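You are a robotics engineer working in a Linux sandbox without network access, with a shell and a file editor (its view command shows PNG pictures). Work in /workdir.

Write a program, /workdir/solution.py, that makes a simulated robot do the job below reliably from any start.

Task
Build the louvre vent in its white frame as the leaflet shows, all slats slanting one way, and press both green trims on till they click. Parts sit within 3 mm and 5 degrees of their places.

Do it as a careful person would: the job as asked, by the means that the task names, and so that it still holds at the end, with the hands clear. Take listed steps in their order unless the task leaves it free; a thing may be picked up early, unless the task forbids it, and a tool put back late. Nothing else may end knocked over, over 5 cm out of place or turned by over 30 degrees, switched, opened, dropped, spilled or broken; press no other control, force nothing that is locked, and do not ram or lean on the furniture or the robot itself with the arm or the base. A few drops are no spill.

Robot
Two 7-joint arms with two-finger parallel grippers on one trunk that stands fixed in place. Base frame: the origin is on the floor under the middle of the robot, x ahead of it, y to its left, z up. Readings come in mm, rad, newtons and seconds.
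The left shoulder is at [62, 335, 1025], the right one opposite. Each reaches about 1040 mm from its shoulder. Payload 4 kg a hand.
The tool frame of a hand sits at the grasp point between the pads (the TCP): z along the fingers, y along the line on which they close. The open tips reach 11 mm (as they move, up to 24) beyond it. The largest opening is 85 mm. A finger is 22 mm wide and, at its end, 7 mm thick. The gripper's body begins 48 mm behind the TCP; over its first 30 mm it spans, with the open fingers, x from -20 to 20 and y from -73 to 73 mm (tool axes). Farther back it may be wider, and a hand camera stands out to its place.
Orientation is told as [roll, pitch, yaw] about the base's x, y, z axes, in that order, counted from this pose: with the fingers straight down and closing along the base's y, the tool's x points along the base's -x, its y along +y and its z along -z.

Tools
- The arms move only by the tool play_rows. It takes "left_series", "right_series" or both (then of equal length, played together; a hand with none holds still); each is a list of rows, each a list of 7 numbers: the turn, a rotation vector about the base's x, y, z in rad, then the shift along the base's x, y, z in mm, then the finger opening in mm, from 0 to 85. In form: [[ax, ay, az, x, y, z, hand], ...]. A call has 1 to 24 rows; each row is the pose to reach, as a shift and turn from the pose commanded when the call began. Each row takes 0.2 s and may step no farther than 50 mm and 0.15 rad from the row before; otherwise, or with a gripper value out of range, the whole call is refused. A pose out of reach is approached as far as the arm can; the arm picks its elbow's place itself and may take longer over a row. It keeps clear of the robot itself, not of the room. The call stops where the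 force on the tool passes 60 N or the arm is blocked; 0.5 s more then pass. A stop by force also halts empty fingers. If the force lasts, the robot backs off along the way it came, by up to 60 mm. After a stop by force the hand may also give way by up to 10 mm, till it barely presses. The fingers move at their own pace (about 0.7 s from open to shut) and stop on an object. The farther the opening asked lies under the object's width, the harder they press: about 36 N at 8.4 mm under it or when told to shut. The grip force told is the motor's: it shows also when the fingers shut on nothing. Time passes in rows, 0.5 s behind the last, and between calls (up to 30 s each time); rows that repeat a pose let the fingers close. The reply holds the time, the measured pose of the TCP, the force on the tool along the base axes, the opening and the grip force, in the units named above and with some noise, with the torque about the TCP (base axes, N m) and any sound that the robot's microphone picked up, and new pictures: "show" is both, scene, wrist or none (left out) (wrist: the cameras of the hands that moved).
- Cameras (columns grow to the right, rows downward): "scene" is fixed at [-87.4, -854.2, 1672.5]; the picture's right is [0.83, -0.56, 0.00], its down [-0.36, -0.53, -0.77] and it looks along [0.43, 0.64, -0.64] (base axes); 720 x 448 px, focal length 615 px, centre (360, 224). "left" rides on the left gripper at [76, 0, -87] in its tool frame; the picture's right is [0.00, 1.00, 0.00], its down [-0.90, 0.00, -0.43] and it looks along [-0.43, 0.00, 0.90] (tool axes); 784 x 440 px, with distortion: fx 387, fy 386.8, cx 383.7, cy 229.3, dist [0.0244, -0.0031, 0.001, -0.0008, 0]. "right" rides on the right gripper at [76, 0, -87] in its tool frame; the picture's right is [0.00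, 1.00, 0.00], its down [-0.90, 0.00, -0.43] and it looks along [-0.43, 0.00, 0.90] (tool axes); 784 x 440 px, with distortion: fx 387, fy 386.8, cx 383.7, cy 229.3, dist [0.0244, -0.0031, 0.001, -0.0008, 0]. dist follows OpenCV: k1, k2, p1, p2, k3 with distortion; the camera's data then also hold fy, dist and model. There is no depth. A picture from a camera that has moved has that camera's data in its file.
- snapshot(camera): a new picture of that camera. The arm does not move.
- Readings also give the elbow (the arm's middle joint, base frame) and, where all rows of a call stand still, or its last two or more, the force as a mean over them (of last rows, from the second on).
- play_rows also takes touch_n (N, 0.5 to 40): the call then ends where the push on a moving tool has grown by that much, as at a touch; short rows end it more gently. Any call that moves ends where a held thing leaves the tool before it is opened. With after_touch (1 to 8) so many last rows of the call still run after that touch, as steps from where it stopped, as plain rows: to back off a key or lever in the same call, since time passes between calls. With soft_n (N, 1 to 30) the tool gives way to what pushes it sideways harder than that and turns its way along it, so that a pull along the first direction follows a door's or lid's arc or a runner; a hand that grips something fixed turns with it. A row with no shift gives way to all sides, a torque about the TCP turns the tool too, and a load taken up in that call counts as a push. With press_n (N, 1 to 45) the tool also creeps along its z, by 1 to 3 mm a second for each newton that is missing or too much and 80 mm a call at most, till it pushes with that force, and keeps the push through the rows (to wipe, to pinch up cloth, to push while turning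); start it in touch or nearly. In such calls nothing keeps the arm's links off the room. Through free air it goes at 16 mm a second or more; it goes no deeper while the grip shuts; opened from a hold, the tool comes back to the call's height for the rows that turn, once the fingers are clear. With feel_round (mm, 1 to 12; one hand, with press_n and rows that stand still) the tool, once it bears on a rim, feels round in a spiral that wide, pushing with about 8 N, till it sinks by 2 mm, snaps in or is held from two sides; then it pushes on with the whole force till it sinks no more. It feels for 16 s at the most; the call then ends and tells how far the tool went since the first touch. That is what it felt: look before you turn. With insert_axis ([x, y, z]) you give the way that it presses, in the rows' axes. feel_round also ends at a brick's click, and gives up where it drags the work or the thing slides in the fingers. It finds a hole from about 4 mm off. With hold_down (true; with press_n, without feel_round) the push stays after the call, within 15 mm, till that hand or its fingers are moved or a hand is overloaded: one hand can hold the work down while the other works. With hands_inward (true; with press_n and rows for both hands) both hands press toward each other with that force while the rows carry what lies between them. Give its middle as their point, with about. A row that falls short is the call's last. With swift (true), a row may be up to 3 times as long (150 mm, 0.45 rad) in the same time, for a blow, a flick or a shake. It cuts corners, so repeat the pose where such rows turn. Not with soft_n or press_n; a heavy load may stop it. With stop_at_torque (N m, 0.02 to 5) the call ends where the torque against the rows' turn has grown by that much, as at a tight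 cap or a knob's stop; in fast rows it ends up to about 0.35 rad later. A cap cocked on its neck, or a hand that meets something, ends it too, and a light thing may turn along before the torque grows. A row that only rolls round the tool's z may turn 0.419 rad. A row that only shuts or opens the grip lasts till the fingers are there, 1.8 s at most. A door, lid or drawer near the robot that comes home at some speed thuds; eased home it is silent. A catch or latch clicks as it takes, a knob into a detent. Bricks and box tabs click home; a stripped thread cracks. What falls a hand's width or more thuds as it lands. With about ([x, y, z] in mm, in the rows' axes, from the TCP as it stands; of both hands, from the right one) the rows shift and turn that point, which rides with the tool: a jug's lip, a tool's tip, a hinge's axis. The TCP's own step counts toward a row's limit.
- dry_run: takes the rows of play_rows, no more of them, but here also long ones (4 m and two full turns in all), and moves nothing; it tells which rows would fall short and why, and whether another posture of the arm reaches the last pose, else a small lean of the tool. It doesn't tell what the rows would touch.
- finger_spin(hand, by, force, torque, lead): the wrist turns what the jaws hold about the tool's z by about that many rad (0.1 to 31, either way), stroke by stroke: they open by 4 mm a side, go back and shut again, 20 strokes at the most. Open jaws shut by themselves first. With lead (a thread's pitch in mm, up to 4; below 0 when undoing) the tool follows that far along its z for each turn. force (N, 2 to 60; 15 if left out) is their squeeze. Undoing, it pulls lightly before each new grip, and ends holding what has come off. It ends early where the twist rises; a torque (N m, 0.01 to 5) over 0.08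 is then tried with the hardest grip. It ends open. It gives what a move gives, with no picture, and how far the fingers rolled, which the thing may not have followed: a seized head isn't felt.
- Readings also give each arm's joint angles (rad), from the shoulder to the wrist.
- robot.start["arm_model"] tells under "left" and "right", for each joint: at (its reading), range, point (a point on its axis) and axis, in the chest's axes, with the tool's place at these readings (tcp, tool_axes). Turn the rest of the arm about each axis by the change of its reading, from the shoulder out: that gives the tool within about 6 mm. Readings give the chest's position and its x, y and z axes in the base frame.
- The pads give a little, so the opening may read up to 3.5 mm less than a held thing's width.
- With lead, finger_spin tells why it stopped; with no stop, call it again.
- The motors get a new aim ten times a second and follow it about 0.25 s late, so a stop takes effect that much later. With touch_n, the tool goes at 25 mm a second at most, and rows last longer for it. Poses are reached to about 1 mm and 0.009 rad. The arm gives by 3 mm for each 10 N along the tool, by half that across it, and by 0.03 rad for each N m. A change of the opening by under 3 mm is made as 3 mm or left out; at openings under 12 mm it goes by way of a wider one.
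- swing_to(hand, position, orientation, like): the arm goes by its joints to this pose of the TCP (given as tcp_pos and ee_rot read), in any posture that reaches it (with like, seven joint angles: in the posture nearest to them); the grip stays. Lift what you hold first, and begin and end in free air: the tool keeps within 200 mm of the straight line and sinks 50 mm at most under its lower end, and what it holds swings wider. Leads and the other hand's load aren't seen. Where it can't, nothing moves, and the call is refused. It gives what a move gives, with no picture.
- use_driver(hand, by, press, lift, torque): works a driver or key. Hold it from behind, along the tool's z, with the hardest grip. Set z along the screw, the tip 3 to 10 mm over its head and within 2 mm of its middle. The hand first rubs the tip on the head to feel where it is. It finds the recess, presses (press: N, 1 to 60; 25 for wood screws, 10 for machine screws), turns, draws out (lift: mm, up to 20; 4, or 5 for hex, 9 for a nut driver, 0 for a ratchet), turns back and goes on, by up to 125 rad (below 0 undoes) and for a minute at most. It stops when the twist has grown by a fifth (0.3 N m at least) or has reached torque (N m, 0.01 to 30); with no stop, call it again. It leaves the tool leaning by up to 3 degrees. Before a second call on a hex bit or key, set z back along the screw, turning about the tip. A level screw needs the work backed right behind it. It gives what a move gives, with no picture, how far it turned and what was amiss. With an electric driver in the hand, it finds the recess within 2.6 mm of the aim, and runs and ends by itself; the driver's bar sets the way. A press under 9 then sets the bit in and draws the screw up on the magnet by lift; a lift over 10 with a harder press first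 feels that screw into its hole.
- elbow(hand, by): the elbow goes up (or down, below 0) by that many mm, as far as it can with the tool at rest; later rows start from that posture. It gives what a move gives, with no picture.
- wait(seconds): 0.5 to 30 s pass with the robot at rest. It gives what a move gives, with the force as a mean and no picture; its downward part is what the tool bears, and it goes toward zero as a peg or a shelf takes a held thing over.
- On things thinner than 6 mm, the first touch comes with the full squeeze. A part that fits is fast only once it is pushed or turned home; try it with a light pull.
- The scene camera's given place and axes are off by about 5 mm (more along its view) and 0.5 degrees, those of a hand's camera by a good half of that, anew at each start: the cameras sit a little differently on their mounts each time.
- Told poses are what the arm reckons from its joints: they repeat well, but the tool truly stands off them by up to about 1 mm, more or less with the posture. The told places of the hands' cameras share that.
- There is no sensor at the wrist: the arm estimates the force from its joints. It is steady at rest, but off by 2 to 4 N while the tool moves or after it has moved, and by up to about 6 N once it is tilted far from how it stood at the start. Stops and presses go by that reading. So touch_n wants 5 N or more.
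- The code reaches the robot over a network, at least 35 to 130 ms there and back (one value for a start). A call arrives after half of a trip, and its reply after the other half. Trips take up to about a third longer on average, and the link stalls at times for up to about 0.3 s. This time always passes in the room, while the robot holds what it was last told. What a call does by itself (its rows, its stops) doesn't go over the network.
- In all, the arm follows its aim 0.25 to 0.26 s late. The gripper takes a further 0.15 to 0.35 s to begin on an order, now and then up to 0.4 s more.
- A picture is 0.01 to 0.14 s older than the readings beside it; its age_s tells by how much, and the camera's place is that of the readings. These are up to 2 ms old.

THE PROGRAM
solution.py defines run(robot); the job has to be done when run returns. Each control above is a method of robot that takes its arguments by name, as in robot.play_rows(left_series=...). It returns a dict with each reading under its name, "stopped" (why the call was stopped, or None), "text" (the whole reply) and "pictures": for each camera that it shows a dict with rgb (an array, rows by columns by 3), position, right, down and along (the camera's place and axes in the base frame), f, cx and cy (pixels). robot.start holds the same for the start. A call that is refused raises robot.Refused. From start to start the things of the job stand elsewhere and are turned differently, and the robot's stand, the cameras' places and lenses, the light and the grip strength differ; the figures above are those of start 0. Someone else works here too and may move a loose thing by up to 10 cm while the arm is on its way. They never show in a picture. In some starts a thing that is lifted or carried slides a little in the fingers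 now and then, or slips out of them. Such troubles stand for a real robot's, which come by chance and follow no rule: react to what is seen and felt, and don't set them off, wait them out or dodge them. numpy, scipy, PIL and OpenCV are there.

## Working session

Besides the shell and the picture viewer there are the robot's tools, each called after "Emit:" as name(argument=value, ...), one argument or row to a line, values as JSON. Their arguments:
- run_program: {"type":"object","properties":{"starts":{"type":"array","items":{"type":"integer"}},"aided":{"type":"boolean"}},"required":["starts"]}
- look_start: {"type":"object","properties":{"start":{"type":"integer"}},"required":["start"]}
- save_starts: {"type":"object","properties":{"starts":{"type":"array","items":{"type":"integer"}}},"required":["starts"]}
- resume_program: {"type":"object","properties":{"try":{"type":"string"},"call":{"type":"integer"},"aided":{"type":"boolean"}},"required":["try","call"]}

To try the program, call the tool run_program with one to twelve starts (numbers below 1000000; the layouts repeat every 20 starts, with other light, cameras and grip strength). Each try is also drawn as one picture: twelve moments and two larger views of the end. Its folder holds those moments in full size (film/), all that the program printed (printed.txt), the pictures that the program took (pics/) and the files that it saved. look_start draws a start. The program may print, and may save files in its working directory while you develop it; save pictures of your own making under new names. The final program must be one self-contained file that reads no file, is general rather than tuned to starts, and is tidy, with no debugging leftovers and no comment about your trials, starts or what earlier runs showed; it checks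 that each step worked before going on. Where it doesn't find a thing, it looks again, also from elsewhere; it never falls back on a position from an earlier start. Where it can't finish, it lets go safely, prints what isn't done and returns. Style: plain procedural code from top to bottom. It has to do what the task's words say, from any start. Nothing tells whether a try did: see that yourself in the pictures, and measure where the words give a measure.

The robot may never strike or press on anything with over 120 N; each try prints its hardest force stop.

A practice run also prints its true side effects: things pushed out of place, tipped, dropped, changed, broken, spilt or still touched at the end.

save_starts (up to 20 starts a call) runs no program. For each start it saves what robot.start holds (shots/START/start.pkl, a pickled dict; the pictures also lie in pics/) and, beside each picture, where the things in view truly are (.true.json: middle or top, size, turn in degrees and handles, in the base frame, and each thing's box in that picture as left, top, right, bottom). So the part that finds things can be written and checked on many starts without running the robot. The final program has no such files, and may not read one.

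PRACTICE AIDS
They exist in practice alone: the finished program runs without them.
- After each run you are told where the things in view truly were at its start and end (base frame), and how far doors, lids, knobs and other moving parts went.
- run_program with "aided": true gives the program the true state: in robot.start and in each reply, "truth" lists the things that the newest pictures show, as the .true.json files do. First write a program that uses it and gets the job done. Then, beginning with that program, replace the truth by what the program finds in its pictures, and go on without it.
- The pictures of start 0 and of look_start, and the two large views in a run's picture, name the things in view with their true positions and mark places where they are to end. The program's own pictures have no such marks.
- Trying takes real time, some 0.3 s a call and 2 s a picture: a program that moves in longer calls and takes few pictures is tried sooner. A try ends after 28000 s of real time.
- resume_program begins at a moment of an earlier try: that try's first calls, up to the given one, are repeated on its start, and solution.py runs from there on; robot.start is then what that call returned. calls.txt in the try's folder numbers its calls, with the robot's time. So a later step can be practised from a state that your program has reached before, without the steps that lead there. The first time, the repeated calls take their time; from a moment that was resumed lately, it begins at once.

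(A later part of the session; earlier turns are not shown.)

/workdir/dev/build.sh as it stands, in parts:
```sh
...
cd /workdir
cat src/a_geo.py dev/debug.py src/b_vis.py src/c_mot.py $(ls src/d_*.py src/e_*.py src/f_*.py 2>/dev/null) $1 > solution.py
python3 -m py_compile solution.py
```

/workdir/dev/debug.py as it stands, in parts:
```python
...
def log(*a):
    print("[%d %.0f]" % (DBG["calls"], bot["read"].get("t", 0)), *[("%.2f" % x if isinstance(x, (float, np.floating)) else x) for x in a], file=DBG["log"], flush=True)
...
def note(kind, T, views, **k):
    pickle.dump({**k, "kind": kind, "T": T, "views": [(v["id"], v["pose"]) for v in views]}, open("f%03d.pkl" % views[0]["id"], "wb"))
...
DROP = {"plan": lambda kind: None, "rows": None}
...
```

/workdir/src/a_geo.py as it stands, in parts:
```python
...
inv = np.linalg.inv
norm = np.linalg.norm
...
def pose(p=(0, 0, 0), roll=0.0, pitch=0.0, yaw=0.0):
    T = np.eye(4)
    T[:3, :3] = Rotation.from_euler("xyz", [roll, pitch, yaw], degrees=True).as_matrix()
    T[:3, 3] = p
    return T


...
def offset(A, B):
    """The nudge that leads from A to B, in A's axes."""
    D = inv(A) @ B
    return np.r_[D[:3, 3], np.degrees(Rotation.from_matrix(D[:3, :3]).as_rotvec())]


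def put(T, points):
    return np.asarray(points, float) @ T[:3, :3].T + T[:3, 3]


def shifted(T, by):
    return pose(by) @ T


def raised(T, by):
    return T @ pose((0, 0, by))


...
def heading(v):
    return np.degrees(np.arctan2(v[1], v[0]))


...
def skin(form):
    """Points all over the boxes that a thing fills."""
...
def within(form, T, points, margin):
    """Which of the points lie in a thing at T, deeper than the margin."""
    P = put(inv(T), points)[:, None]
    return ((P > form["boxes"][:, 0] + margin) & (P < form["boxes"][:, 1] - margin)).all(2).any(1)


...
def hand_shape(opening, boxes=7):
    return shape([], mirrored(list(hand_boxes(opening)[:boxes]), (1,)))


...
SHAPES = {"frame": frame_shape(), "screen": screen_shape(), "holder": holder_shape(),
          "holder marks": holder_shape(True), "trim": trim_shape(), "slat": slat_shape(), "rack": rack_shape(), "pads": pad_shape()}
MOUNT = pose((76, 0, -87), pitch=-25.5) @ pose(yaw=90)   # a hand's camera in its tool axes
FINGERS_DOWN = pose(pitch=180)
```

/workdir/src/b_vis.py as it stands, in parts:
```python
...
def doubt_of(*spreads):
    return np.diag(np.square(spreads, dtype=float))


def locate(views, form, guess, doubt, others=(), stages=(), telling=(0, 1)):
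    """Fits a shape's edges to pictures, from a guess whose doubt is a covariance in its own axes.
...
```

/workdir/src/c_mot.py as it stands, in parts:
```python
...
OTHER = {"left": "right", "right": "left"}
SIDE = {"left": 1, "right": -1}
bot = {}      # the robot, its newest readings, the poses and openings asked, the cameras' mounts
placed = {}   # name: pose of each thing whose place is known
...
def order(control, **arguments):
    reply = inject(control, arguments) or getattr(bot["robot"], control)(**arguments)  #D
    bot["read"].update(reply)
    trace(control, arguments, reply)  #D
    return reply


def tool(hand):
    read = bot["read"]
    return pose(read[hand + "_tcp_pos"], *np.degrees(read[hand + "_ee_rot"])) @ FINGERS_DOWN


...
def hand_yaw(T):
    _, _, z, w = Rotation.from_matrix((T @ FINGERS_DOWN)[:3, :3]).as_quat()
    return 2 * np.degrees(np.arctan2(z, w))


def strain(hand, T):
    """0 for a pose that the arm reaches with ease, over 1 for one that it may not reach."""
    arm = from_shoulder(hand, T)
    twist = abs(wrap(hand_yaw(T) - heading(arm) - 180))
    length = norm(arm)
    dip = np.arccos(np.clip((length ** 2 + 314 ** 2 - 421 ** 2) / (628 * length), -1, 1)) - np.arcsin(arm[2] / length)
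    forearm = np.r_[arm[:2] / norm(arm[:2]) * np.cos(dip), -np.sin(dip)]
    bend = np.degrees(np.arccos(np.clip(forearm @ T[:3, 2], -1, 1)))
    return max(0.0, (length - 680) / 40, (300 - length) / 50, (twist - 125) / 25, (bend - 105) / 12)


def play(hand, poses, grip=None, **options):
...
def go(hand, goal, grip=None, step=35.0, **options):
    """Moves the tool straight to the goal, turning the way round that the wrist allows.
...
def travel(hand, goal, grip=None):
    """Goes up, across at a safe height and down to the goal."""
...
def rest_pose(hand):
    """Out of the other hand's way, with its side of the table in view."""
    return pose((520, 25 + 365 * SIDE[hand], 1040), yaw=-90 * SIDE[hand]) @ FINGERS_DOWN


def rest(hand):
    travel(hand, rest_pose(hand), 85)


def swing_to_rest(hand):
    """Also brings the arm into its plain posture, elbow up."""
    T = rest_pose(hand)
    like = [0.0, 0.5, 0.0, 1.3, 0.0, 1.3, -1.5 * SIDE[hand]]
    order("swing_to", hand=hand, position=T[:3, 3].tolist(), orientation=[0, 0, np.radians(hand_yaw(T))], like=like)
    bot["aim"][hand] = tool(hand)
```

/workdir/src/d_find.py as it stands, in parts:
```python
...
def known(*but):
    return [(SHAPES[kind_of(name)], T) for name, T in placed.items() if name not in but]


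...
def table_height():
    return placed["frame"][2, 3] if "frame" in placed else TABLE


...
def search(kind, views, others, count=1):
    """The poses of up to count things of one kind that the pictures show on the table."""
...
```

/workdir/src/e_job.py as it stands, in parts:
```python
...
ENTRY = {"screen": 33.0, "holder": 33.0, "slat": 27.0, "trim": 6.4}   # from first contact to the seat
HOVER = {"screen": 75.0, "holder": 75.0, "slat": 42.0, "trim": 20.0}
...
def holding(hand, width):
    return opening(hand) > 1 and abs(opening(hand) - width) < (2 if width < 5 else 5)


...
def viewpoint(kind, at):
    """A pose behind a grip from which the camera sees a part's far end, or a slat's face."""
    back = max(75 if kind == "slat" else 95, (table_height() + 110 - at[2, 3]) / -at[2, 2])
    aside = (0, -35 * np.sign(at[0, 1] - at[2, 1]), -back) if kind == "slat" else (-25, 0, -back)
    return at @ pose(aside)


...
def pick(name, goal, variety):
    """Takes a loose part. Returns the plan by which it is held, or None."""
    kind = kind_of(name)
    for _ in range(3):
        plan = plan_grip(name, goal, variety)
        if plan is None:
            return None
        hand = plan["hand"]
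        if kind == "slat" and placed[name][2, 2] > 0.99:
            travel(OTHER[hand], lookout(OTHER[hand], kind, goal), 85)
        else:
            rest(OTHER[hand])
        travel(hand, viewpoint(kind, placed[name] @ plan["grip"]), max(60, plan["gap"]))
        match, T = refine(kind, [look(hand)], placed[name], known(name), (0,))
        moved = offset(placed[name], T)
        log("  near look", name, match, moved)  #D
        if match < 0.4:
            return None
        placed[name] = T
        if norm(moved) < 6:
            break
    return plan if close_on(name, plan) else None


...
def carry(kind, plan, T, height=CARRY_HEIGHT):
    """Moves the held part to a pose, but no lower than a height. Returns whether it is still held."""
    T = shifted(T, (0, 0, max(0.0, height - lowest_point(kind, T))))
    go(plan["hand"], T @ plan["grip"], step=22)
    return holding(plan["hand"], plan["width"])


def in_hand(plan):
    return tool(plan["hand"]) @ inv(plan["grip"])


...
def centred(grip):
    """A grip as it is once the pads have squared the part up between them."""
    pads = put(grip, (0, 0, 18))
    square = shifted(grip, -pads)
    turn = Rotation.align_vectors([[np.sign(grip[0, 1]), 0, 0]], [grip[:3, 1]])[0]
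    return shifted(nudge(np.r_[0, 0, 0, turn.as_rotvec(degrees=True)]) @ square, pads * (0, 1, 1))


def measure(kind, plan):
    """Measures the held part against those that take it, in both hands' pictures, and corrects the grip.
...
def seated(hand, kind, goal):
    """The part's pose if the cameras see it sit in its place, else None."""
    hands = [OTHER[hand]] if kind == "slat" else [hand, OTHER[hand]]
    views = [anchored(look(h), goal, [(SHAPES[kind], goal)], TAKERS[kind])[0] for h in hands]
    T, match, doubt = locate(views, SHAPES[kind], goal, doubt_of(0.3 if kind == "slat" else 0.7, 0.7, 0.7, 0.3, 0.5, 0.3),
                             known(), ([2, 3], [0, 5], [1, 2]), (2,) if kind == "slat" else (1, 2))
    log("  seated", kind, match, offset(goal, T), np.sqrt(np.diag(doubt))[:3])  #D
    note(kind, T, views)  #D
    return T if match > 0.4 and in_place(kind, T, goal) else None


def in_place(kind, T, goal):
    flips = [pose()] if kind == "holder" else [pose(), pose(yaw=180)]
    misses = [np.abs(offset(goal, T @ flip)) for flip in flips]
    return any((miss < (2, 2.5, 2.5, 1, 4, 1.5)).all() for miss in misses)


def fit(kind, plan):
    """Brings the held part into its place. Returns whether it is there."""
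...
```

```bash
cd /workdir && python3 dev/off.py f 020_start10 1 19 21 23; dev/lg 020_start10 "STEP holder near" "refine\|anchor" | head -30
```

```text
[80 171] STEP holder near
[80 171]   plan holder loose 1 (np.float64(3.1), 'right', 0, array([  0.  ,   0.  ,   0.  ,  12.  ,  43.81,   9.5 , -89.95]))
[85 184]   near look holder loose 1 0.99 [-0.61 -0.14  0.52 -0.03  0.    0.  ]
[88 188]   still there 0.97 0.97 [-0.15 -0.48  0.2   0.05 -0.01 -0.03]
[89 190]   at grip [-0.09 -0.3   0.01  0.04  0.19 -0.09] [0.3, 1.0, -0.9]
[90 191]   still there 0.88 0.97 [ 0.06 -0.77  0.01 -0.07  0.03 -0.05]
[91 192]   gap 12.00 43.90 [-0.6, 1.8, -1.3]
[91 192]   way out [np.int64(0), np.int64(5), np.int64(10), np.int64(15), np.int64(20), np.int64(25)]
[97 201]   held holder 0.70 0.83 0.65 [-0.03 -0.51  0.16 -0.32  0.1  -0.01] [ 0.03 -0.18 -0.35  0.    0.17  0.04] [0.18 0.61 0.51]
[97 201]   held holder 2.50 0.84 0.64 [-0.03 -0.6   0.18 -0.42  0.11 -0.01] [ 0.05 -0.18 -0.19  0.01  0.17  0.04] [0.18 0.61 0.53]
[97 201]   held holder 7 0.84 0.64 [-0.03 -0.61  0.18 -0.43  0.11 -0.01] [ 0.05 -0.19 -0.19  0.01  0.17  0.05] [0.18 0.61 0.53]
[98 205]   before [-0.63  0.2  36.67 -0.04 -0.14  0.13] [0.5, 1.2, -1.5]
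[99 207]    reply play_rows ["stopped in row 8 (right hand): TOUCH"]
[99 207]   after [ 0.66  0.08 16.37  0.53 -0.43 -0.1 ] [-1.3, -2.9, 2.1]
[102 210]   held holder 0.70 0.52 0.12 [-0.   -1.06  0.83  0.26  0.1   0.26] [-0.21  0.14  0.24  0.05 -0.08  0.09] [0.21 0.73 0.56]
[102 210]   held holder 2.50 0.82 0.57 [-0.07  3.93  0.51  6.01  0.2   0.13] [-0.11 -0.36 -0.14  0.12  0.21  0.03] [0.19 0.67 0.43]
[102 210]   held holder 7 0.79 0.58 [-0.07  4.1   0.48  6.21  0.2   0.12] [-0.11 -0.28 -0.21  0.05  0.21  0.02] [0.19 0.66 0.41]
[103 214]   before [-0.12  0.83 36.49  0.19 -0.16  0.03] [0.0, 1.3, -0.9]
[104 216]    reply play_rows ["stopped in row 8 (right hand): TOUCH"]
[104 216]   after [ 0.23 -0.26 16.68  0.6  -0.22 -0.08] [-1.6, 0.1, 0.0]
[107 220]   held holder 0.70 0.53 0.16 [-0.   -1.41  1.54  0.51  0.11  0.3 ] [-0.23 -0.01  0.68  0.2  -0.05  0.15] [0.2  0.74 0.54]
[107 220]   held holder 2.50 0.83 0.68 [-0.09  4.07  0.02  6.02  0.18  0.14] [-0.14 -0.32 -0.31  0.07  0.17  0.04] [0.18 0.65 0.37]
[107 220]   held holder 7 0.82 0.68 [-0.09  4.17  0.04  6.1   0.18  0.13] [-0.13 -0.29 -0.33  0.05  0.18  0.03] [0.18 0.65 0.37]
[108 224]   before [ 0.06  0.4  36.9  -0.14  0.05 -0.09] [-1.3, 1.1, -2.0]
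[109 225]    reply play_rows ["stopped in row 4 (right hand): TOUCH"]
[109 225]   after [-0.44 -0.42 31.71 -0.26  0.05 -0.09] [-0.4, -0.8, -2.3]
[112 228]   held holder 0.70 0.67 0.20 [ 0.04 -0.3   0.25  0.04  0.07 -0.06] [ 0.18 -0.21 -0.3   0.13  0.18  0.08] [0.18 0.73 0.49]
[112 228]   held holder 2.50 0.72 0.64 [ 0.04 -1.14 -1.47  1.42  0.16 -0.03] [ 0.15 -0.02 -0.08  0.07  0.22  0.07] [0.17 0.68 0.44]
[112 228]   held holder 7 0.72 0.65 [ 0.05 -0.38 -1.05  1.43  0.1  -0.04] [ 0.2  -0.16 -0.14  0.1   0.27  0.06] [0.17 0.66 0.43]
[113 232]   before [ 0.77 -0.16 36.92 -0.17 -0.38 -0.18] [0.3, 0.1, -1.7]
```

View /workdir/m0.png

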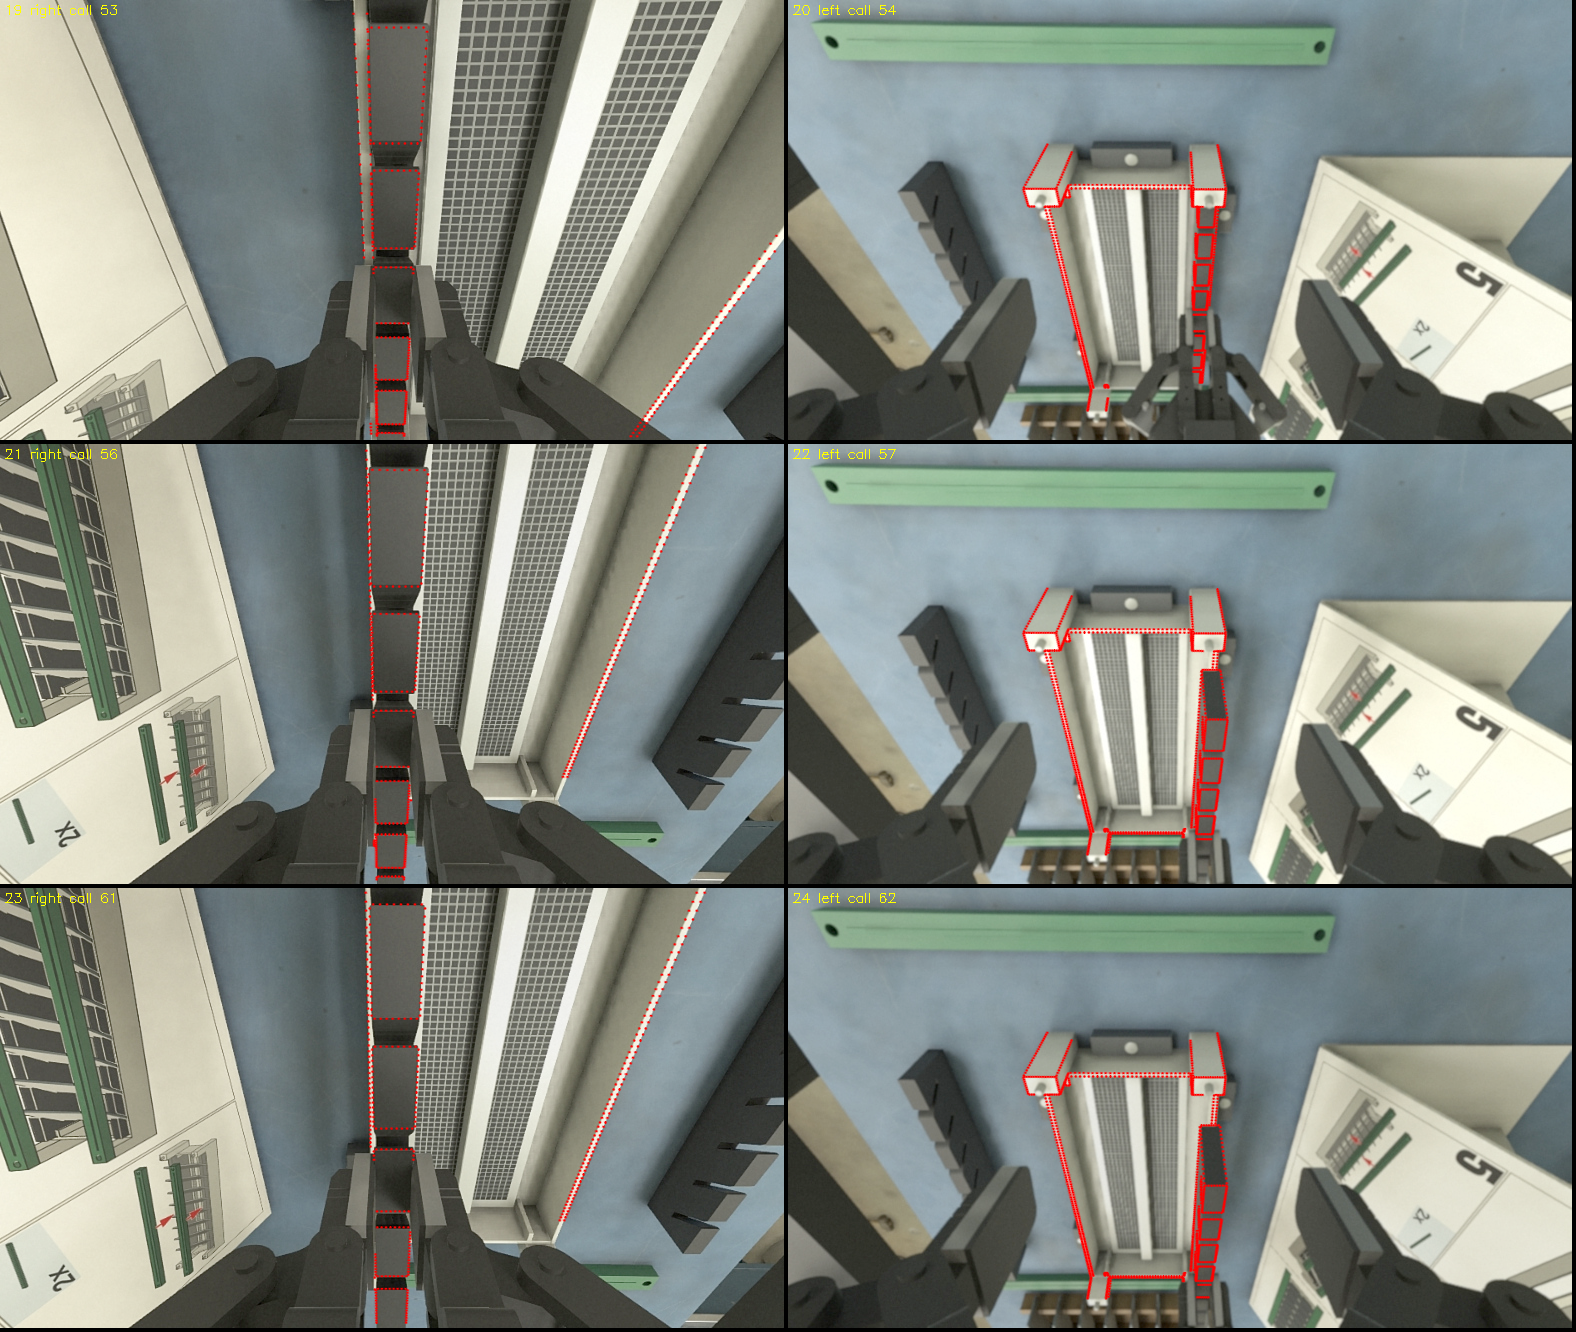

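```bash
cd /workdir && cat > t.py <<'E'
from dev.off import *
for d in sorted(glob.glob('runs/020_*')):
    J={'left':[],'right':[]}
    for p in sorted(glob.glob(d+'/v*.pkl')):
        v=L(p); J[v['hand']].append(v['read'][v['hand']+'_joint angles'])
    for h in J:
        A=np.array(J[h]); print(d[5:],h,'j3',A[::max(1,len(A)//16),2]); print('      j2 min',A[:,1].min(),'j7',A[:,6].min(),A[:,6].max())
E
python3 t.py; grep -h "seated" runs/018*/log.txt runs/020*/log.txt | awk '{k=$4; m=$5; if (m<0.5) print}' | cut -c1-110 | head -50; grep -h "seated" runs/020*/log.txt | wc -l
```

```text
020_start10 left j3 [ 0.07 -0.23 -0.06 -0.06 -0.07 -0.07 -0.01 -0.57  0.1   0.09  0.09  0.1   0.11  0.11  0.17 -0.08 -0.47]
      j2 min 0.093 j7 -2.334 0.634
020_start10 right j3 [1.33 1.12 1.03 1.04 0.44 0.41 1.19 1.4  1.26 1.16 1.06 0.99 0.91 0.86 0.84 0.43 0.78 0.79]
      j2 min 0.504 j7 -1.731 1.218
020_start11 left j3 [0.07 0.75 1.48 1.57 1.66 2.05 1.63 1.59 1.65 2.04 1.57 1.62 1.36 1.61 1.61 1.53 1.85 1.59]
      j2 min -1.581 j7 -3.061 0.588
020_start11 right j3 [1.32 1.08 1.08 1.04 1.04 1.04 1.02 1.02 1.01 1.01 0.99 0.97 0.97 0.97 0.93 0.94 0.99 0.99 0.98 0.96 0.96]
      j2 min 0.616 j7 -1.644 -0.997
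020_start12 left j3 [ 0.06 -0.3  -0.27  0.04  0.06  0.06  0.07  0.06  0.06  0.07  0.07  0.07  0.08  0.09  0.09  0.09  0.1   0.1   0.11  0.15  0.15 -0.11 -0.43 -0.43]
      j2 min 0.38 j7 -2.11 0.688
020_start12 right j3 [1.32 1.07 1.16 1.05 1.11 0.99 1.11 1.14 0.32 0.92 0.91 0.92 0.19 0.79 0.8  0.81 0.2  0.42 0.81 0.77]
      j2 min 0.616 j7 -1.621 0.614
020_start13 left j3 [ 0.06 -0.26 -0.58 -0.04 -0.06 -0.06 -0.05 -0.05 -0.04 -0.04 -0.03 -0.02 -0.01 -0.   -0.28  0.13  0.07]
      j2 min 0.38 j7 -2.1 0.63
020_start13 right j3 [1.32 1.11 0.38 0.36 1.01 1.03 1.05 1.04 1.13 0.25 0.88 0.9  0.94 0.14 0.79 0.8  0.8  0.11 0.62 0.23 0.71]
      j2 min 0.476 j7 -1.759 1.271
020_start2 left j3 [ 0.06 -0.32 -0.25 -0.6  -0.05 -0.05 -0.07 -0.06 -0.06 -0.05 -0.04 -0.04 -0.02 -0.02 -0.02 -0.01  0.    0.    0.01 -0.27 -0.23  0.16  0.12  0.12]
      j2 min 0.38 j7 -2.089 0.623
020_start2 right j3 [1.31 1.12 1.1  0.45 0.44 0.48 1.33 1.35 1.19 1.08 1.02 0.93 0.89 0.85 0.82 0.79 0.65 0.23]
      j2 min 0.079 j7 -1.599 1.271
020_start9 left j3 [ 0.06 -0.3  -0.6  -0.06 -0.08 -0.07 -0.07 -0.07 -0.06 -0.05 -0.04 -0.03 -0.02 -0.27  0.13  0.11]
      j2 min 0.379 j7 -2.152 0.52
020_start9 right j3 [ 1.31  1.18  1.11  1.01  0.46  1.04  1.19  1.29  0.35  0.94  0.96  1.    0.16  0.81  0.8   0.83  0.07  0.61  0.18 -0.14]
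      j2 min 0.396 j7 -1.395 0.963
[51 111]   seated holder 0.47 [-0.09  0.22 -0.16 -0.09 -0.21  0.01] [0.26 0.19 0.14 0.1  0.34 0.04]
[50 117]   seated holder 0.49 [-0.28  0.27  0.1   0.12 -0.18  0.01] [0.21 0.2  0.14 0.1  0.28 0.04]
[81 164]   seated holder 0.46 [ 0.   -0.01 -0.04  0.03 -0.06  0.09] [0.18 0.14 0.15 0.1  0.24 0.05]
[54 125]   seated holder 0.31 [ 0.53  0.51 -0.73  0.12  0.07 -0.07] [0.32 0.2  0.15]
[76 165]   seated holder 0.42 [ 0.4  -0.28 -1.03 -0.2   0.09  0.12] [0.33 0.17 0.21]
[213 435]   seated slat 0.46 [-0.01 -0.1   0.23  0.06 -0.03  0.01] [0.3  0.48 0.17]
[495 874]   seated holder 0.30 [ 0.44  0.19  2.04 -0.18 -0.09 -0.07] [0.23 0.21 0.14]
[502 885]   seated holder 0.38 [ 0.34 -0.34  1.98  0.1  -0.1  -0.08] [0.23 0.19 0.14]
[79 165]   seated holder 0.41 [ 0.41 -0.49  0.29 -0.14 -0.04 -0.11] [0.22 0.19 0.22]
[80 168]   seated holder 0.49 [ 0.3   0.24  0.71 -0.03  0.06  0.05] [0.21 0.19 0.15]
137
```

```bash
cd /workdir && cat > t.py <<'E'
from dev.off import *
for d in sorted(glob.glob('runs/020_*'))+sorted(glob.glob('runs/018_*'))[:5]:
    if '020_start11' in d: continue
    for p in sorted(glob.glob(d+'/f*.pkl')):
        f=L(p)
        if 'guess' in f or len(f['views'])!=2 or f['kind']=='slat': continue
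        vs=[dict(V(d[5:],i),pose=P) for i,P in f['views']]; placed.clear(); placed.update(vs[0]['placed']); kind=f['kind']
        out=[]
        for G in (f['T'],f['T']@pose((0,0,-4)),f['T']@pose((0,0,-2.5),roll=1),f['T']@pose((0,0,-2.5),roll=-1)):
            r=[]
            for v in ([vs[0]],[vs[1]],vs):
                T,m,_=locate(v,SHAPES[kind],G,doubt_of(.7,.7,.7,.3,.5,.3),known(),([2,3],[0,5],[1,2]),(1,2))
                r.append('%.2f%s'%(m,' ' if in_place(kind,T,G) else 'x'))
            out.append(' '.join(r))
        print(d[9:],p[-7:-4],kind[:4],' | '.join(out))
E
python3 t.py
```

```text
start10 010 scre 0.96  0.99  0.97  | 0.03  0.96  0.11  | 0.71  0.98  0.03  | 0.34  0.97  0.37 
start10 012 scre 1.00  1.00  1.00  | 1.00  0.16  0.42  | 0.85  0.67  0.58  | 0.26  1.00  0.52 
start10 019 hold 0.84  0.70  0.35  | 0.34x 0.33  0.34x | 0.36  0.41  0.39  | 0.26  0.43  0.31 
start10 029 hold 0.33  0.65  0.66  | 0.28  0.30  0.53x | 0.28  0.38  0.36  | 0.49  0.36  0.45 
start10 031 hold 0.71  0.70  0.58  | 0.09  0.70  0.52x | 0.58  0.35  0.54  | 0.16  0.55  0.51 
start10 057 hold 0.66  0.84  0.76  | 0.22  0.49  0.32x | 0.61  0.38  0.66  | 0.34  0.57  0.56 
start10 059 hold 0.68  0.88  0.79  | 0.18  0.82  0.56x | 0.48  0.57  0.61  | 0.30  0.58  0.76 
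start10 122 trim 0.97  0.85  0.87  | 0.56  0.77  0.66  | 0.77  0.04  0.05  | 0.73  0.81  0.68 
start10 124 trim 0.98  0.87  0.86  | 0.90  0.81  0.66  | 0.97  0.04  0.11  | 0.94  0.85  0.73 
start10 131 trim 0.94  0.97  0.78  | 0.35  0.90  0.84  | 0.54  0.96  0.81  | 0.16  0.07  0.06 
start10 133 trim 0.99  0.89  0.90  | 0.68  0.76  0.77  | 0.95  0.76  0.82  | 0.78  0.09  0.10 
start12 010 scre 0.99  1.00  0.99  | 0.43  1.00  0.47  | 0.62  1.00  0.60  | 0.29  1.00  0.31 
start12 012 scre 0.63  1.00  0.79  | 0.01  0.12  0.11  | 0.54  1.00  0.52  | 0.41  0.63  0.48 
start12 019 hold 0.67  0.63  0.67  | 0.23  0.42  0.65x | 0.50  0.42  0.68  | 0.31  0.33  0.58 
start12 021 hold 0.79  0.58  0.69  | 0.43  0.44  0.71x | 0.62  0.46  0.61  | 0.35  0.43  0.62 
start12 028 hold 0.85  0.76  0.84  | 0.19x 0.43  0.26  | 0.39  0.43  0.72  | 0.43  0.29  0.83x
start12 030 hold 0.74  0.73  0.54  | 0.26  0.49  0.26  | 0.47  0.33  0.48  | 0.55x 0.39  0.58 
start12 093 trim 0.79  0.67  0.61  | 0.42  0.83  0.72  | 0.76  0.08  0.09  | 0.62  0.84  0.72 
start12 095 trim 1.00  0.58  0.58  | 0.98  0.80  0.51  | 1.00  0.10  0.09  | 0.96  0.72  0.61 
start12 102 trim 0.83  0.78  0.78  | 0.35  0.82  0.69  | 0.40  0.02  0.06  | 0.65  0.81  0.76 
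start12 104 trim 0.99  0.83  0.85  | 0.95  0.68  0.61  | 0.96  0.16  0.23  | 0.97  0.75  0.76 
start13 010 scre 0.98  0.96  0.97  | 0.62  0.91  0.07  | 0.27  0.95  0.18  | 0.63  0.96  0.15 
start13 012 scre 1.00  1.00  0.94  | 1.00  0.12  0.17  | 0.66  1.00  0.69  | 0.23  0.64  0.17 
start13 019 hold 0.59  0.68  0.61  | 0.09  0.17  0.28  | 0.30  0.36  0.36  | 0.50  0.28  0.54 
start13 021 hold 0.77  0.64  0.75  | 0.24  0.38  0.64x | 0.30  0.39  0.54  | 0.53  0.39  0.64 
start13 034 hold 0.73  0.57  0.65  | 0.22  0.34  0.20  | 0.33  0.34  0.36  | 0.32  0.31  0.31 
start13 036 hold 0.84  0.62  0.72  | 0.28  0.33  0.61x | 0.63  0.38  0.68  | 0.30  0.46  0.66 
start13 099 trim 0.98  0.83  0.86  | 0.37  0.81  0.74  | 0.64  0.82  0.78  | 0.79  0.04  0.08 
start13 101 trim 0.97  0.74  0.80  | 0.65  0.67  0.77  | 0.89  0.69  0.68  | 0.86  0.10  0.13 
start13 108 trim 0.93  0.83  0.84  | 0.47  0.81  0.67  | 0.74  0.04  0.05  | 0.62  0.83  0.70 
start13 110 trim 0.98  0.84  0.70  | 0.90  0.65  0.53  | 0.90  0.10  0.21  | 0.93  0.74  0.59 
start2 010 scre 0.98  0.99  0.98  | 0.63  0.97  0.07  | 0.20  0.98  0.21  | 0.58  0.98  0.15 
start2 012 scre 1.00  0.90  0.95  | 1.00  0.06  0.13  | 0.18  1.00  0.49  | 0.71  0.63  0.72 
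start2 019 hold 0.76  0.68  0.73  | 0.23  0.26  0.31x | 0.39  0.30  0.49  | 0.41  0.24  0.30 
start2 021 hold 0.85  0.66  0.67  | 0.23  0.27  0.63x | 0.49  0.30  0.64  | 0.21  0.39  0.48 
start2 028 hold 0.58  0.57  0.56  | 0.29  0.43  0.31  | 0.28  0.31  0.26  | 0.33  0.32  0.37 
start2 030 hold 0.78  0.53  0.62  | 0.21  0.37  0.33  | 0.23  0.32  0.34  | 0.42  0.38  0.41 
start2 107 trim 0.96  0.83  0.82  | 0.51  0.83  0.62  | 0.96  0.08  0.06  | 0.59  0.84  0.69 
start2 109 trim 0.96  0.74  0.78  | 0.98  0.70  0.65  | 0.97  0.09  0.08  | 0.96  0.69  0.72 
start2 116 trim 0.97  0.87  0.66  | 0.42  0.82  0.58  | 0.73  0.84  0.58  | 0.55  0.03  0.03 
start2 118 trim 0.99  0.86  0.66  | 0.94  0.82  0.53  | 0.94  0.83  0.55  | 0.97  0.03  0.05 
start9 010 scre 0.99  0.97  0.97  | 0.38  0.93  0.30  | 0.24  0.97  0.26  | 0.60  0.97  0.15 
start9 012 scre 1.00  1.00  0.97  | 1.00  0.49  0.69x | 0.66  1.00  0.73  | 0.87  0.63  0.48 
start9 019 hold 0.66  0.77  0.73  | 0.28  0.43  0.51x | 0.44  0.46  0.47  | 0.33  0.73  0.46 
start9 021 hold 0.59  0.79  0.78  | 0.38  0.77  0.28  | 0.43  0.39  0.78  | 0.59  0.77  0.75 
start9 028 hold 0.78  0.77  0.52  | 0.31  0.29  0.32  | 0.51  0.49  0.50  | 0.16  0.46  0.36 
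start9 030 hold 0.80  0.77  0.57  | 0.20  0.64  0.27  | 0.34  0.43  0.65  | 0.52  0.44  0.38 
start9 093 trim 1.00  0.79  0.83  | 0.50  0.77  0.71  | 0.85  0.06  0.07  | 0.53  0.78  0.76 
start9 095 trim 0.99  0.72  0.80  | 0.77  0.67  0.73  | 0.94  0.11  0.11  | 0.88  0.68  0.74 
start9 104 trim 0.93  0.84  0.86  | 0.50  0.86  0.73  | 0.58  0.07  0.05  | 0.65  0.86  0.77 
start9 106 trim 0.97  0.85  0.87  | 0.61  0.71  0.80  | 0.91  0.18  0.13  | 0.85  0.75  0.77 
start11 010 scre 0.99  1.00  1.00  | 0.49  1.00  0.06  | 0.34  1.00  0.30  | 0.54  1.00  0.65 
start11 012 scre 1.00  1.00  1.00  | 1.00  0.11  0.38  | 0.69  0.63  0.70  | 0.73  1.00  0.44 
start11 019 hold 0.42  0.83  0.47  | 0.26  0.60  0.19x | 0.22  0.60  0.33  | 0.28  0.45  0.43 
start11 021 hold 0.51  0.82  0.62  | 0.24  0.73  0.28x | 0.26  0.64  0.50  | 0.49  0.45  0.58 
start11 028 hold 0.67  0.84  0.61  | 0.31  0.49  0.20x | 0.16  0.54  0.33  | 0.30  0.51  0.38 
start11 030 hold 0.68  0.86  0.75  | 0.26  0.58  0.57x | 0.30  0.62  0.53  | 0.52  0.38  0.56 
start11 094 trim 0.96  0.92  0.90  | 0.33  0.77  0.67  | 0.68  0.80  0.78  | 0.43  0.15  0.13 
start11 096 trim 0.96  0.93  0.94  | 0.62  0.64  0.79  | 0.93  0.76  0.78  | 0.83  0.13  0.14 
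start11 103 trim 0.96  0.83  0.85  | 0.35  0.77  0.68  | 0.47  0.81  0.78  | 0.51  0.11  0.06 
start11 105 trim 0.98  0.79  0.83  | 0.92  0.70  0.80  | 0.94  0.76  0.81  | 0.00  0.06  0.44 
start13 013 scre 0.97  0.97  0.96  | 0.62  0.92  0.07  | 0.22  0.97  0.18  | 0.61  0.98  0.15 
start13 015 scre 1.00  0.95  0.94  | 1.00  0.09  0.19x | 0.34  1.00  0.69  | 0.89  0.64  0.28 
start13 022 hold 0.58  0.59  0.56  | 0.27  0.22  0.23x | 0.25  0.33  0.33  | 0.56  0.28  0.52 
start13 024 hold 0.77  0.64  0.76  | 0.25  0.26  0.54x | 0.32  0.45  0.61  | 0.45  0.47  0.45 
start13 035 hold 0.73  0.50  0.68  | 0.24  0.33  0.37  | 0.32  0.31  0.43  | 0.22  0.31  0.48 
start13 037 hold 0.87  0.59  0.75  | 0.38  0.34  0.36  | 0.54  0.25  0.54  | 0.20  0.44  0.50 
start14 010 scre 0.99  1.00  1.00  | 0.50  1.00  0.26x | 0.51  1.00  0.58  | 0.39  1.00  0.41 
start14 012 scre 0.99  1.00  0.94  | 0.04  0.18  0.35  | 0.76  1.00  0.65  | 0.30  0.63  0.40 
start14 019 hold 0.65  0.88  0.65  | 0.09  0.51  0.49x | 0.29  0.62  0.56  | 0.52  0.53  0.55 
start14 021 hold 0.89  0.86  0.74  | 0.63  0.80  0.38  | 0.44  0.68  0.85  | 0.56  0.66  0.64 
start14 028 hold 0.59  0.86  0.61  | 0.24x 0.50  0.58x | 0.16  0.78  0.59  | 0.57  0.48  0.59 
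start14 030 hold 0.96  0.86  0.85  | 0.53x 0.70  0.37  | 0.60  0.65  0.87  | 0.55  0.54  0.68 
start14 094 trim 0.99  0.80  0.86  | 0.53  0.78  0.76  | 0.64  0.81  0.79  | 0.84  0.04  0.05 
start14 096 trim 0.99  0.78  0.84  | 0.85  0.61  0.68  | 0.94  0.67  0.77  | 0.91  0.10  0.10 
start14 103 trim 0.94  0.84  0.86  | 0.58  0.84  0.73  | 0.78  0.02  0.09  | 0.75  0.86  0.75 
start14 105 trim 1.00  0.79  0.84  | 0.92  0.71  0.73  | 0.93  0.07  0.11  | 0.98  0.77  0.80 
start15 010 scre 0.94  1.00  0.97  | 0.16  1.00  0.24x | 0.44  1.00  0.50  | 0.60x 1.00  0.40 
start15 012 scre 0.99  1.00  0.99  | 0.99  0.10  0.21  | 0.72  1.00  0.44  | 0.34  0.63  0.62 
start15 019 hold 0.74  0.87  0.63  | 0.23  0.68  0.34  | 0.52  0.70  0.72  | 0.42  0.54  0.56 
start15 021 hold 0.78  0.85  0.73  | 0.46  0.88  0.80x | 0.66  0.73  0.77  | 0.18  0.57  0.71 
start15 028 hold 0.49  0.92  0.57  | 0.20  0.79  0.10x | 0.17  0.36  0.52  | 0.44  0.55  0.44 
start15 030 hold 0.56  0.90  0.77  | 0.30  0.88x 0.74x | 0.40  0.87  0.70  | 0.49  0.67  0.75 
start15 093 trim 0.95  0.81  0.75  | 0.45  0.81  0.72  | 0.55  0.04  0.05  | 0.50  0.83  0.74 
start15 095 trim 0.98  0.77  0.81  | 0.68  0.71  0.72  | 0.93  0.07  0.09  | 0.83  0.74  0.77 
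start15 102 trim 0.92  0.84  0.83  | 0.64  0.83  0.68  | 0.79  0.21  0.05  | 0.74  0.84  0.70 
start15 104 trim 0.98  0.83  0.83  | 0.97  0.79  0.73  | 0.98  0.17  0.10  | 0.98  0.77  0.73 
start16 010 scre 0.12  0.97  0.85  | 0.43x 0.05  0.41x | 0.28  0.97  0.29  | 0.11  1.00  0.26 
start16 012 scre 0.40  1.00  0.72  | 0.02x 0.10  0.57  | 0.41  0.62  0.47  | 0.06  1.00  0.27 
start16 019 hold 0.61  0.54  0.58  | 0.24x 0.36  0.29x | 0.55  0.21  0.61  | 0.21  0.39  0.56 
start16 021 hold 0.57  0.42  0.57  | 0.27x 0.30  0.24x | 0.57  0.20  0.55  | 0.51  0.37  0.56 
start16 028 hold 0.56  0.63  0.69  | 0.21  0.28  0.26  | 0.25  0.49  0.32  | 0.43  0.24  0.42 
start16 030 hold 0.85  0.48  0.67  | 0.26  0.32  0.41x | 0.48  0.35  0.52  | 0.21  0.49  0.33 
```

```bash
cd /workdir && python3 - <<'E'
import re
def sub(f,a,b,n=1):
    s=open(f).read(); assert s.count(a)>=1,(f,a); 
    if n==1: assert s.count(a)==1,(f,a,s.count(a))
    open(f,'w').write(s.replace(a,b))
c='src/c_mot.py'; e='src/e_job.py'
sub(c,'''    dip = np.arccos(np.clip((length ** 2 + 314 ** 2 - 421 ** 2) / (628 * length), -1, 1)) - np.arcsin(arm[2] / length)
    forearm = np.r_[arm[:2] / norm(arm[:2]) * np.cos(dip), -np.sin(dip)]
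    bend = np.degrees(np.arccos(np.clip(forearm @ T[:3, 2], -1, 1)))
    return max(0.0, (length - 680) / 40, (300 - length) / 50, (twist - 125) / 25, (bend - 105) / 12)''',
'''    dip = np.arccos(np.clip((length ** 2 + 314 ** 2 - 421 ** 2) / (628 * length), -1, 1)) - np.arcsin(arm[2] / length)
    forearm = np.r_[arm[:2] / norm(arm[:2]) * np.cos(dip), -np.sin(dip)]
    bend = np.degrees(np.arccos(np.clip(forearm @ T[:3, 2], -1, 1)))
    elbow_out = norm(arm[:2]) - 314 * np.cos(dip)
    return max(0.0, (length - 680) / 40, (300 - length) / 50, (twist - 125) / 25, (bend - 105) / 12,
               (110 - elbow_out) / 70)''')
sub(c,'''def rest(hand):
    travel(hand, rest_pose(hand), 85)


def swing_to_rest(hand):
    """Also brings the arm into its plain posture, elbow up."""
    T = rest_pose(hand)
    like = [0.0, 0.5, 0.0, 1.3, 0.0, 1.3, -1.5 * SIDE[hand]]
    order("swing_to", hand=hand, position=T[:3, 3].tolist(), orientation=[0, 0, np.radians(hand_yaw(T))], like=like)
    bot["aim"][hand] = tool(hand)
''','''def swing_to_rest(hand):
    """Also brings the arm into its plain posture, elbow up."""
    T = rest_pose(hand)
    try:
        order("swing_to", hand=hand, position=T[:3, 3].tolist(), orientation=[0, 0, np.radians(hand_yaw(T))],
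              like=[0.0, 0.4, 0.0, 1.4, 0.0, 1.35, -1.5])
    except bot["robot"].Refused as refusal:
        log("  REFUSED", refusal)  #D
        bot["aim"][hand] = tool(hand)
        travel(hand, T)
    bot["aim"][hand] = tool(hand)


def twisted(hand):
    """Whether the arm has drifted far from its plain posture."""
    angles = bot["read"][hand + "_joint angles"]
    return angles[1] < 0 or abs(angles[2]) > 1.0


def rest(hand):
    if not travel(hand, rest_pose(hand), 85) or twisted(hand):
        log("  UNTWIST", hand, bot["read"][hand + "_joint angles"])  #D
        if tool(hand)[2, 3] > table_height() + 125:
            swing_to_rest(hand)
''')
sub(e,'''        hand = plan["hand"]
        if kind == "slat" and placed[name][2, 2] > 0.99:
''','''        hand = plan["hand"]
        if kind == "slat" and placed[name][2, 2] > 0.99 and not twisted(OTHER[hand]):
''')
sub(e,'''            rest(OTHER[hand])
        travel(hand, viewpoint(''','''            rest(OTHER[hand])
        if twisted(hand):
            rest(hand)
        travel(hand, viewpoint(''')
sub(e,'''    T, match, doubt = locate(views, SHAPES[kind], goal, doubt_of(0.3 if kind == "slat" else 0.7, 0.7, 0.7, 0.3, 0.5, 0.3),
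                             known(), ([2, 3], [0, 5], [1, 2]), (2,) if kind == "slat" else (1, 2))
    log("  seated", kind, match, offset(goal, T), np.sqrt(np.diag(doubt))[:3])  #D
    note(kind, T, views)  #D
    return T if match > 0.4 and in_place(kind, T, goal) else None
''','''    doubt = doubt_of(0.3 if kind == "slat" else 0.7, 0.7, 0.7, 0.3, 0.5, 0.3)
    fits = [locate(chosen, SHAPES[kind], goal, doubt, known(), ([2, 3], [0, 5], [1, 2]), (2,) if kind == "slat" else (1, 2))
            for chosen in [views] + [[view] for view in views]]
    T, match = fits[0][0], max(fits[0][1], np.mean([fit[1] for fit in fits[1:]]))
    log("  seated", kind, match, offset(goal, T), np.array([fit[1] for fit in fits]))  #D
    note(kind, T, views)  #D
    return T if match > 0.4 and in_place(kind, T, goal) else None
''')
E
grep -n "def fit" -A36 src/e_job.py | head -5
```

```text
336:def fit(kind, plan):
337-    """Brings the held part into its place. Returns whether it is there."""
338-    hand, goal = plan["hand"], plan["end"]
339-    plan["grip"] = centred(plan["grip"])
340-    hover, here = raised(goal, HOVER[kind]), in_hand(plan)
```

```bash
cd /workdir && cat > dev/ed.py <<'E'
def sub(f,a,b,n=1):
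    s=open(f).read(); assert s.count(a)>=1,(f,a)
    if n==1: assert s.count(a)==1,(f,a,s.count(a))
    open(f,'w').write(s.replace(a,b))
def func(f,name,new):
    """replace a top-level function"""
    import re
    s=open(f).read(); i=s.index('\ndef %s('%name)+1
    m=re.search(r'\n\n\n(?=\S)',s[i:]); j=i+m.start()+1 if m else len(s)
    open(f,'w').write(s[:i]+new.strip('\n')+'\n'+s[j:])
a='src/a_geo.py'; b='src/b_vis.py'; c='src/c_mot.py'; d='src/d_find.py'; l='src/d_lost.py'; e='src/e_job.py'
E
python3 - <<'E'
from dev.ed import *
func(e,'lookout','''
def lookout(hand, kind, goal, busy=()):
    """Where a hand's camera sees both the frame and a part over its goal, clear of the busy hand's poses."""
    x, y, z = placed["frame"][:3, 3]
    if kind == "slat":
        spot = x, goal[1, 3] + 115 * SIDE[hand], z + 150
    else:
        spot = (x + goal[0, 3]) / 2, y + 200 * SIDE[hand], z + 200
    T = pose(spot, yaw=-90 * SIDE[hand]) @ pose(pitch=-14) @ FINGERS_DOWN
    while any(within(HAND, T, put(U, skin(HAND)[::9]), -15).any() for U in busy):
        T = shifted(T, (0, 15 * SIDE[hand], 0))
        log("  lookout shifted")  #D
    return T
''')
sub(a,'''FINGERS_DOWN = pose(pitch=180)
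''','''FINGERS_DOWN = pose(pitch=180)
HAND = hand_shape(85)
''')
func(e,'fit','''
def fit(kind, plan):
    """Brings the held part into its place. Returns whether it is there."""
    hand, goal = plan["hand"], plan["end"]
    plan["grip"] = centred(plan["grip"])
    hover, here = raised(goal, HOVER[kind]), in_hand(plan)
    if kind == "slat" and abs(here[0, 1]) < 0.9:
        if not carry(kind, plan, pose(here[:3, 3], yaw=heading(goal[:, 1]) - 90)):
            return False
    if not carry(kind, plan, hover):
        return False

    def watch():
        travel(OTHER[hand], lookout(OTHER[hand], kind, goal, [T @ plan["grip"] for T in (hover, goal)]), 85)

    chamfer_side, along, jams = -0.6 * np.sign(goal[2, 0]) * (kind == "slat"), 0.0, 0
    for attempt in range(5):
        if not go(hand, hover @ plan["grip"], step=15):
            return False
        watch()
        before = plan["grip"]
        if not holding(hand, plan["width"]):
            return False
        if not measure(kind, plan):
            continue
        tipped = offset(inv(before), inv(plan["grip"]))[3]
        if attempt and abs(tipped) > 1.5:   # the end that caught has been pushed up
            along, jams = along - 0.8 * np.sign(tipped) * (kind != "trim"), jams + 1
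            log("  JAM", tipped, along)  #D
        if jams > 2:
            break
        watch()
        if go(hand, goal @ pose((chamfer_side, along, ENTRY[kind] + 4)) @ plan["grip"], step=4, touch_n=12):
            log("  before", offset(goal, in_hand(plan)), bot["read"][hand + "_force"])  #D
            go(hand, goal @ pose((0, along, -2)) @ plan["grip"], step=5, touch_n=7)
        log("  after", offset(goal, in_hand(plan)), bot["read"][hand + "_force"])  #D
        if not holding(hand, plan["width"]):
            return False
        if offset(goal, in_hand(plan))[2] < 2.5 and seated(hand, kind, goal) is not None:
            return True
    go(hand, hover @ plan["grip"], step=15)
    return False
''')
E
cat > dev/x_inj.py <<'E'

_rng = {}
def _plan(kind):
    if "r" not in _rng:
        _rng["r"] = np.random.default_rng(int(bot["robot"].start["pictures"]["left"]["rgb"].sum()) + SEED)
        _rng["n"] = {}
        _rng["when"] = {"screen": _rng["r"].choice([1, 9], p=[0.3, 0.7]), "holder": _rng["r"].integers(1, 5), "slat": _rng["r"].integers(1, 9), "trim": _rng["r"].integers(1, 5)}
        log("DROP PLAN", _rng["when"])
    _rng["n"][kind] = _rng["n"].get(kind, 0) + 1
    if _rng["n"][kind] == _rng["when"][kind]:
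        rows = int(_rng["r"].integers(2, 40 if kind == "slat" else 23)); log("drop at", rows)
        return rows
DROP["plan"] = _plan
SEED = 0
E
dev/build.sh dev/x_inj.py
```

```text
(no output)
```

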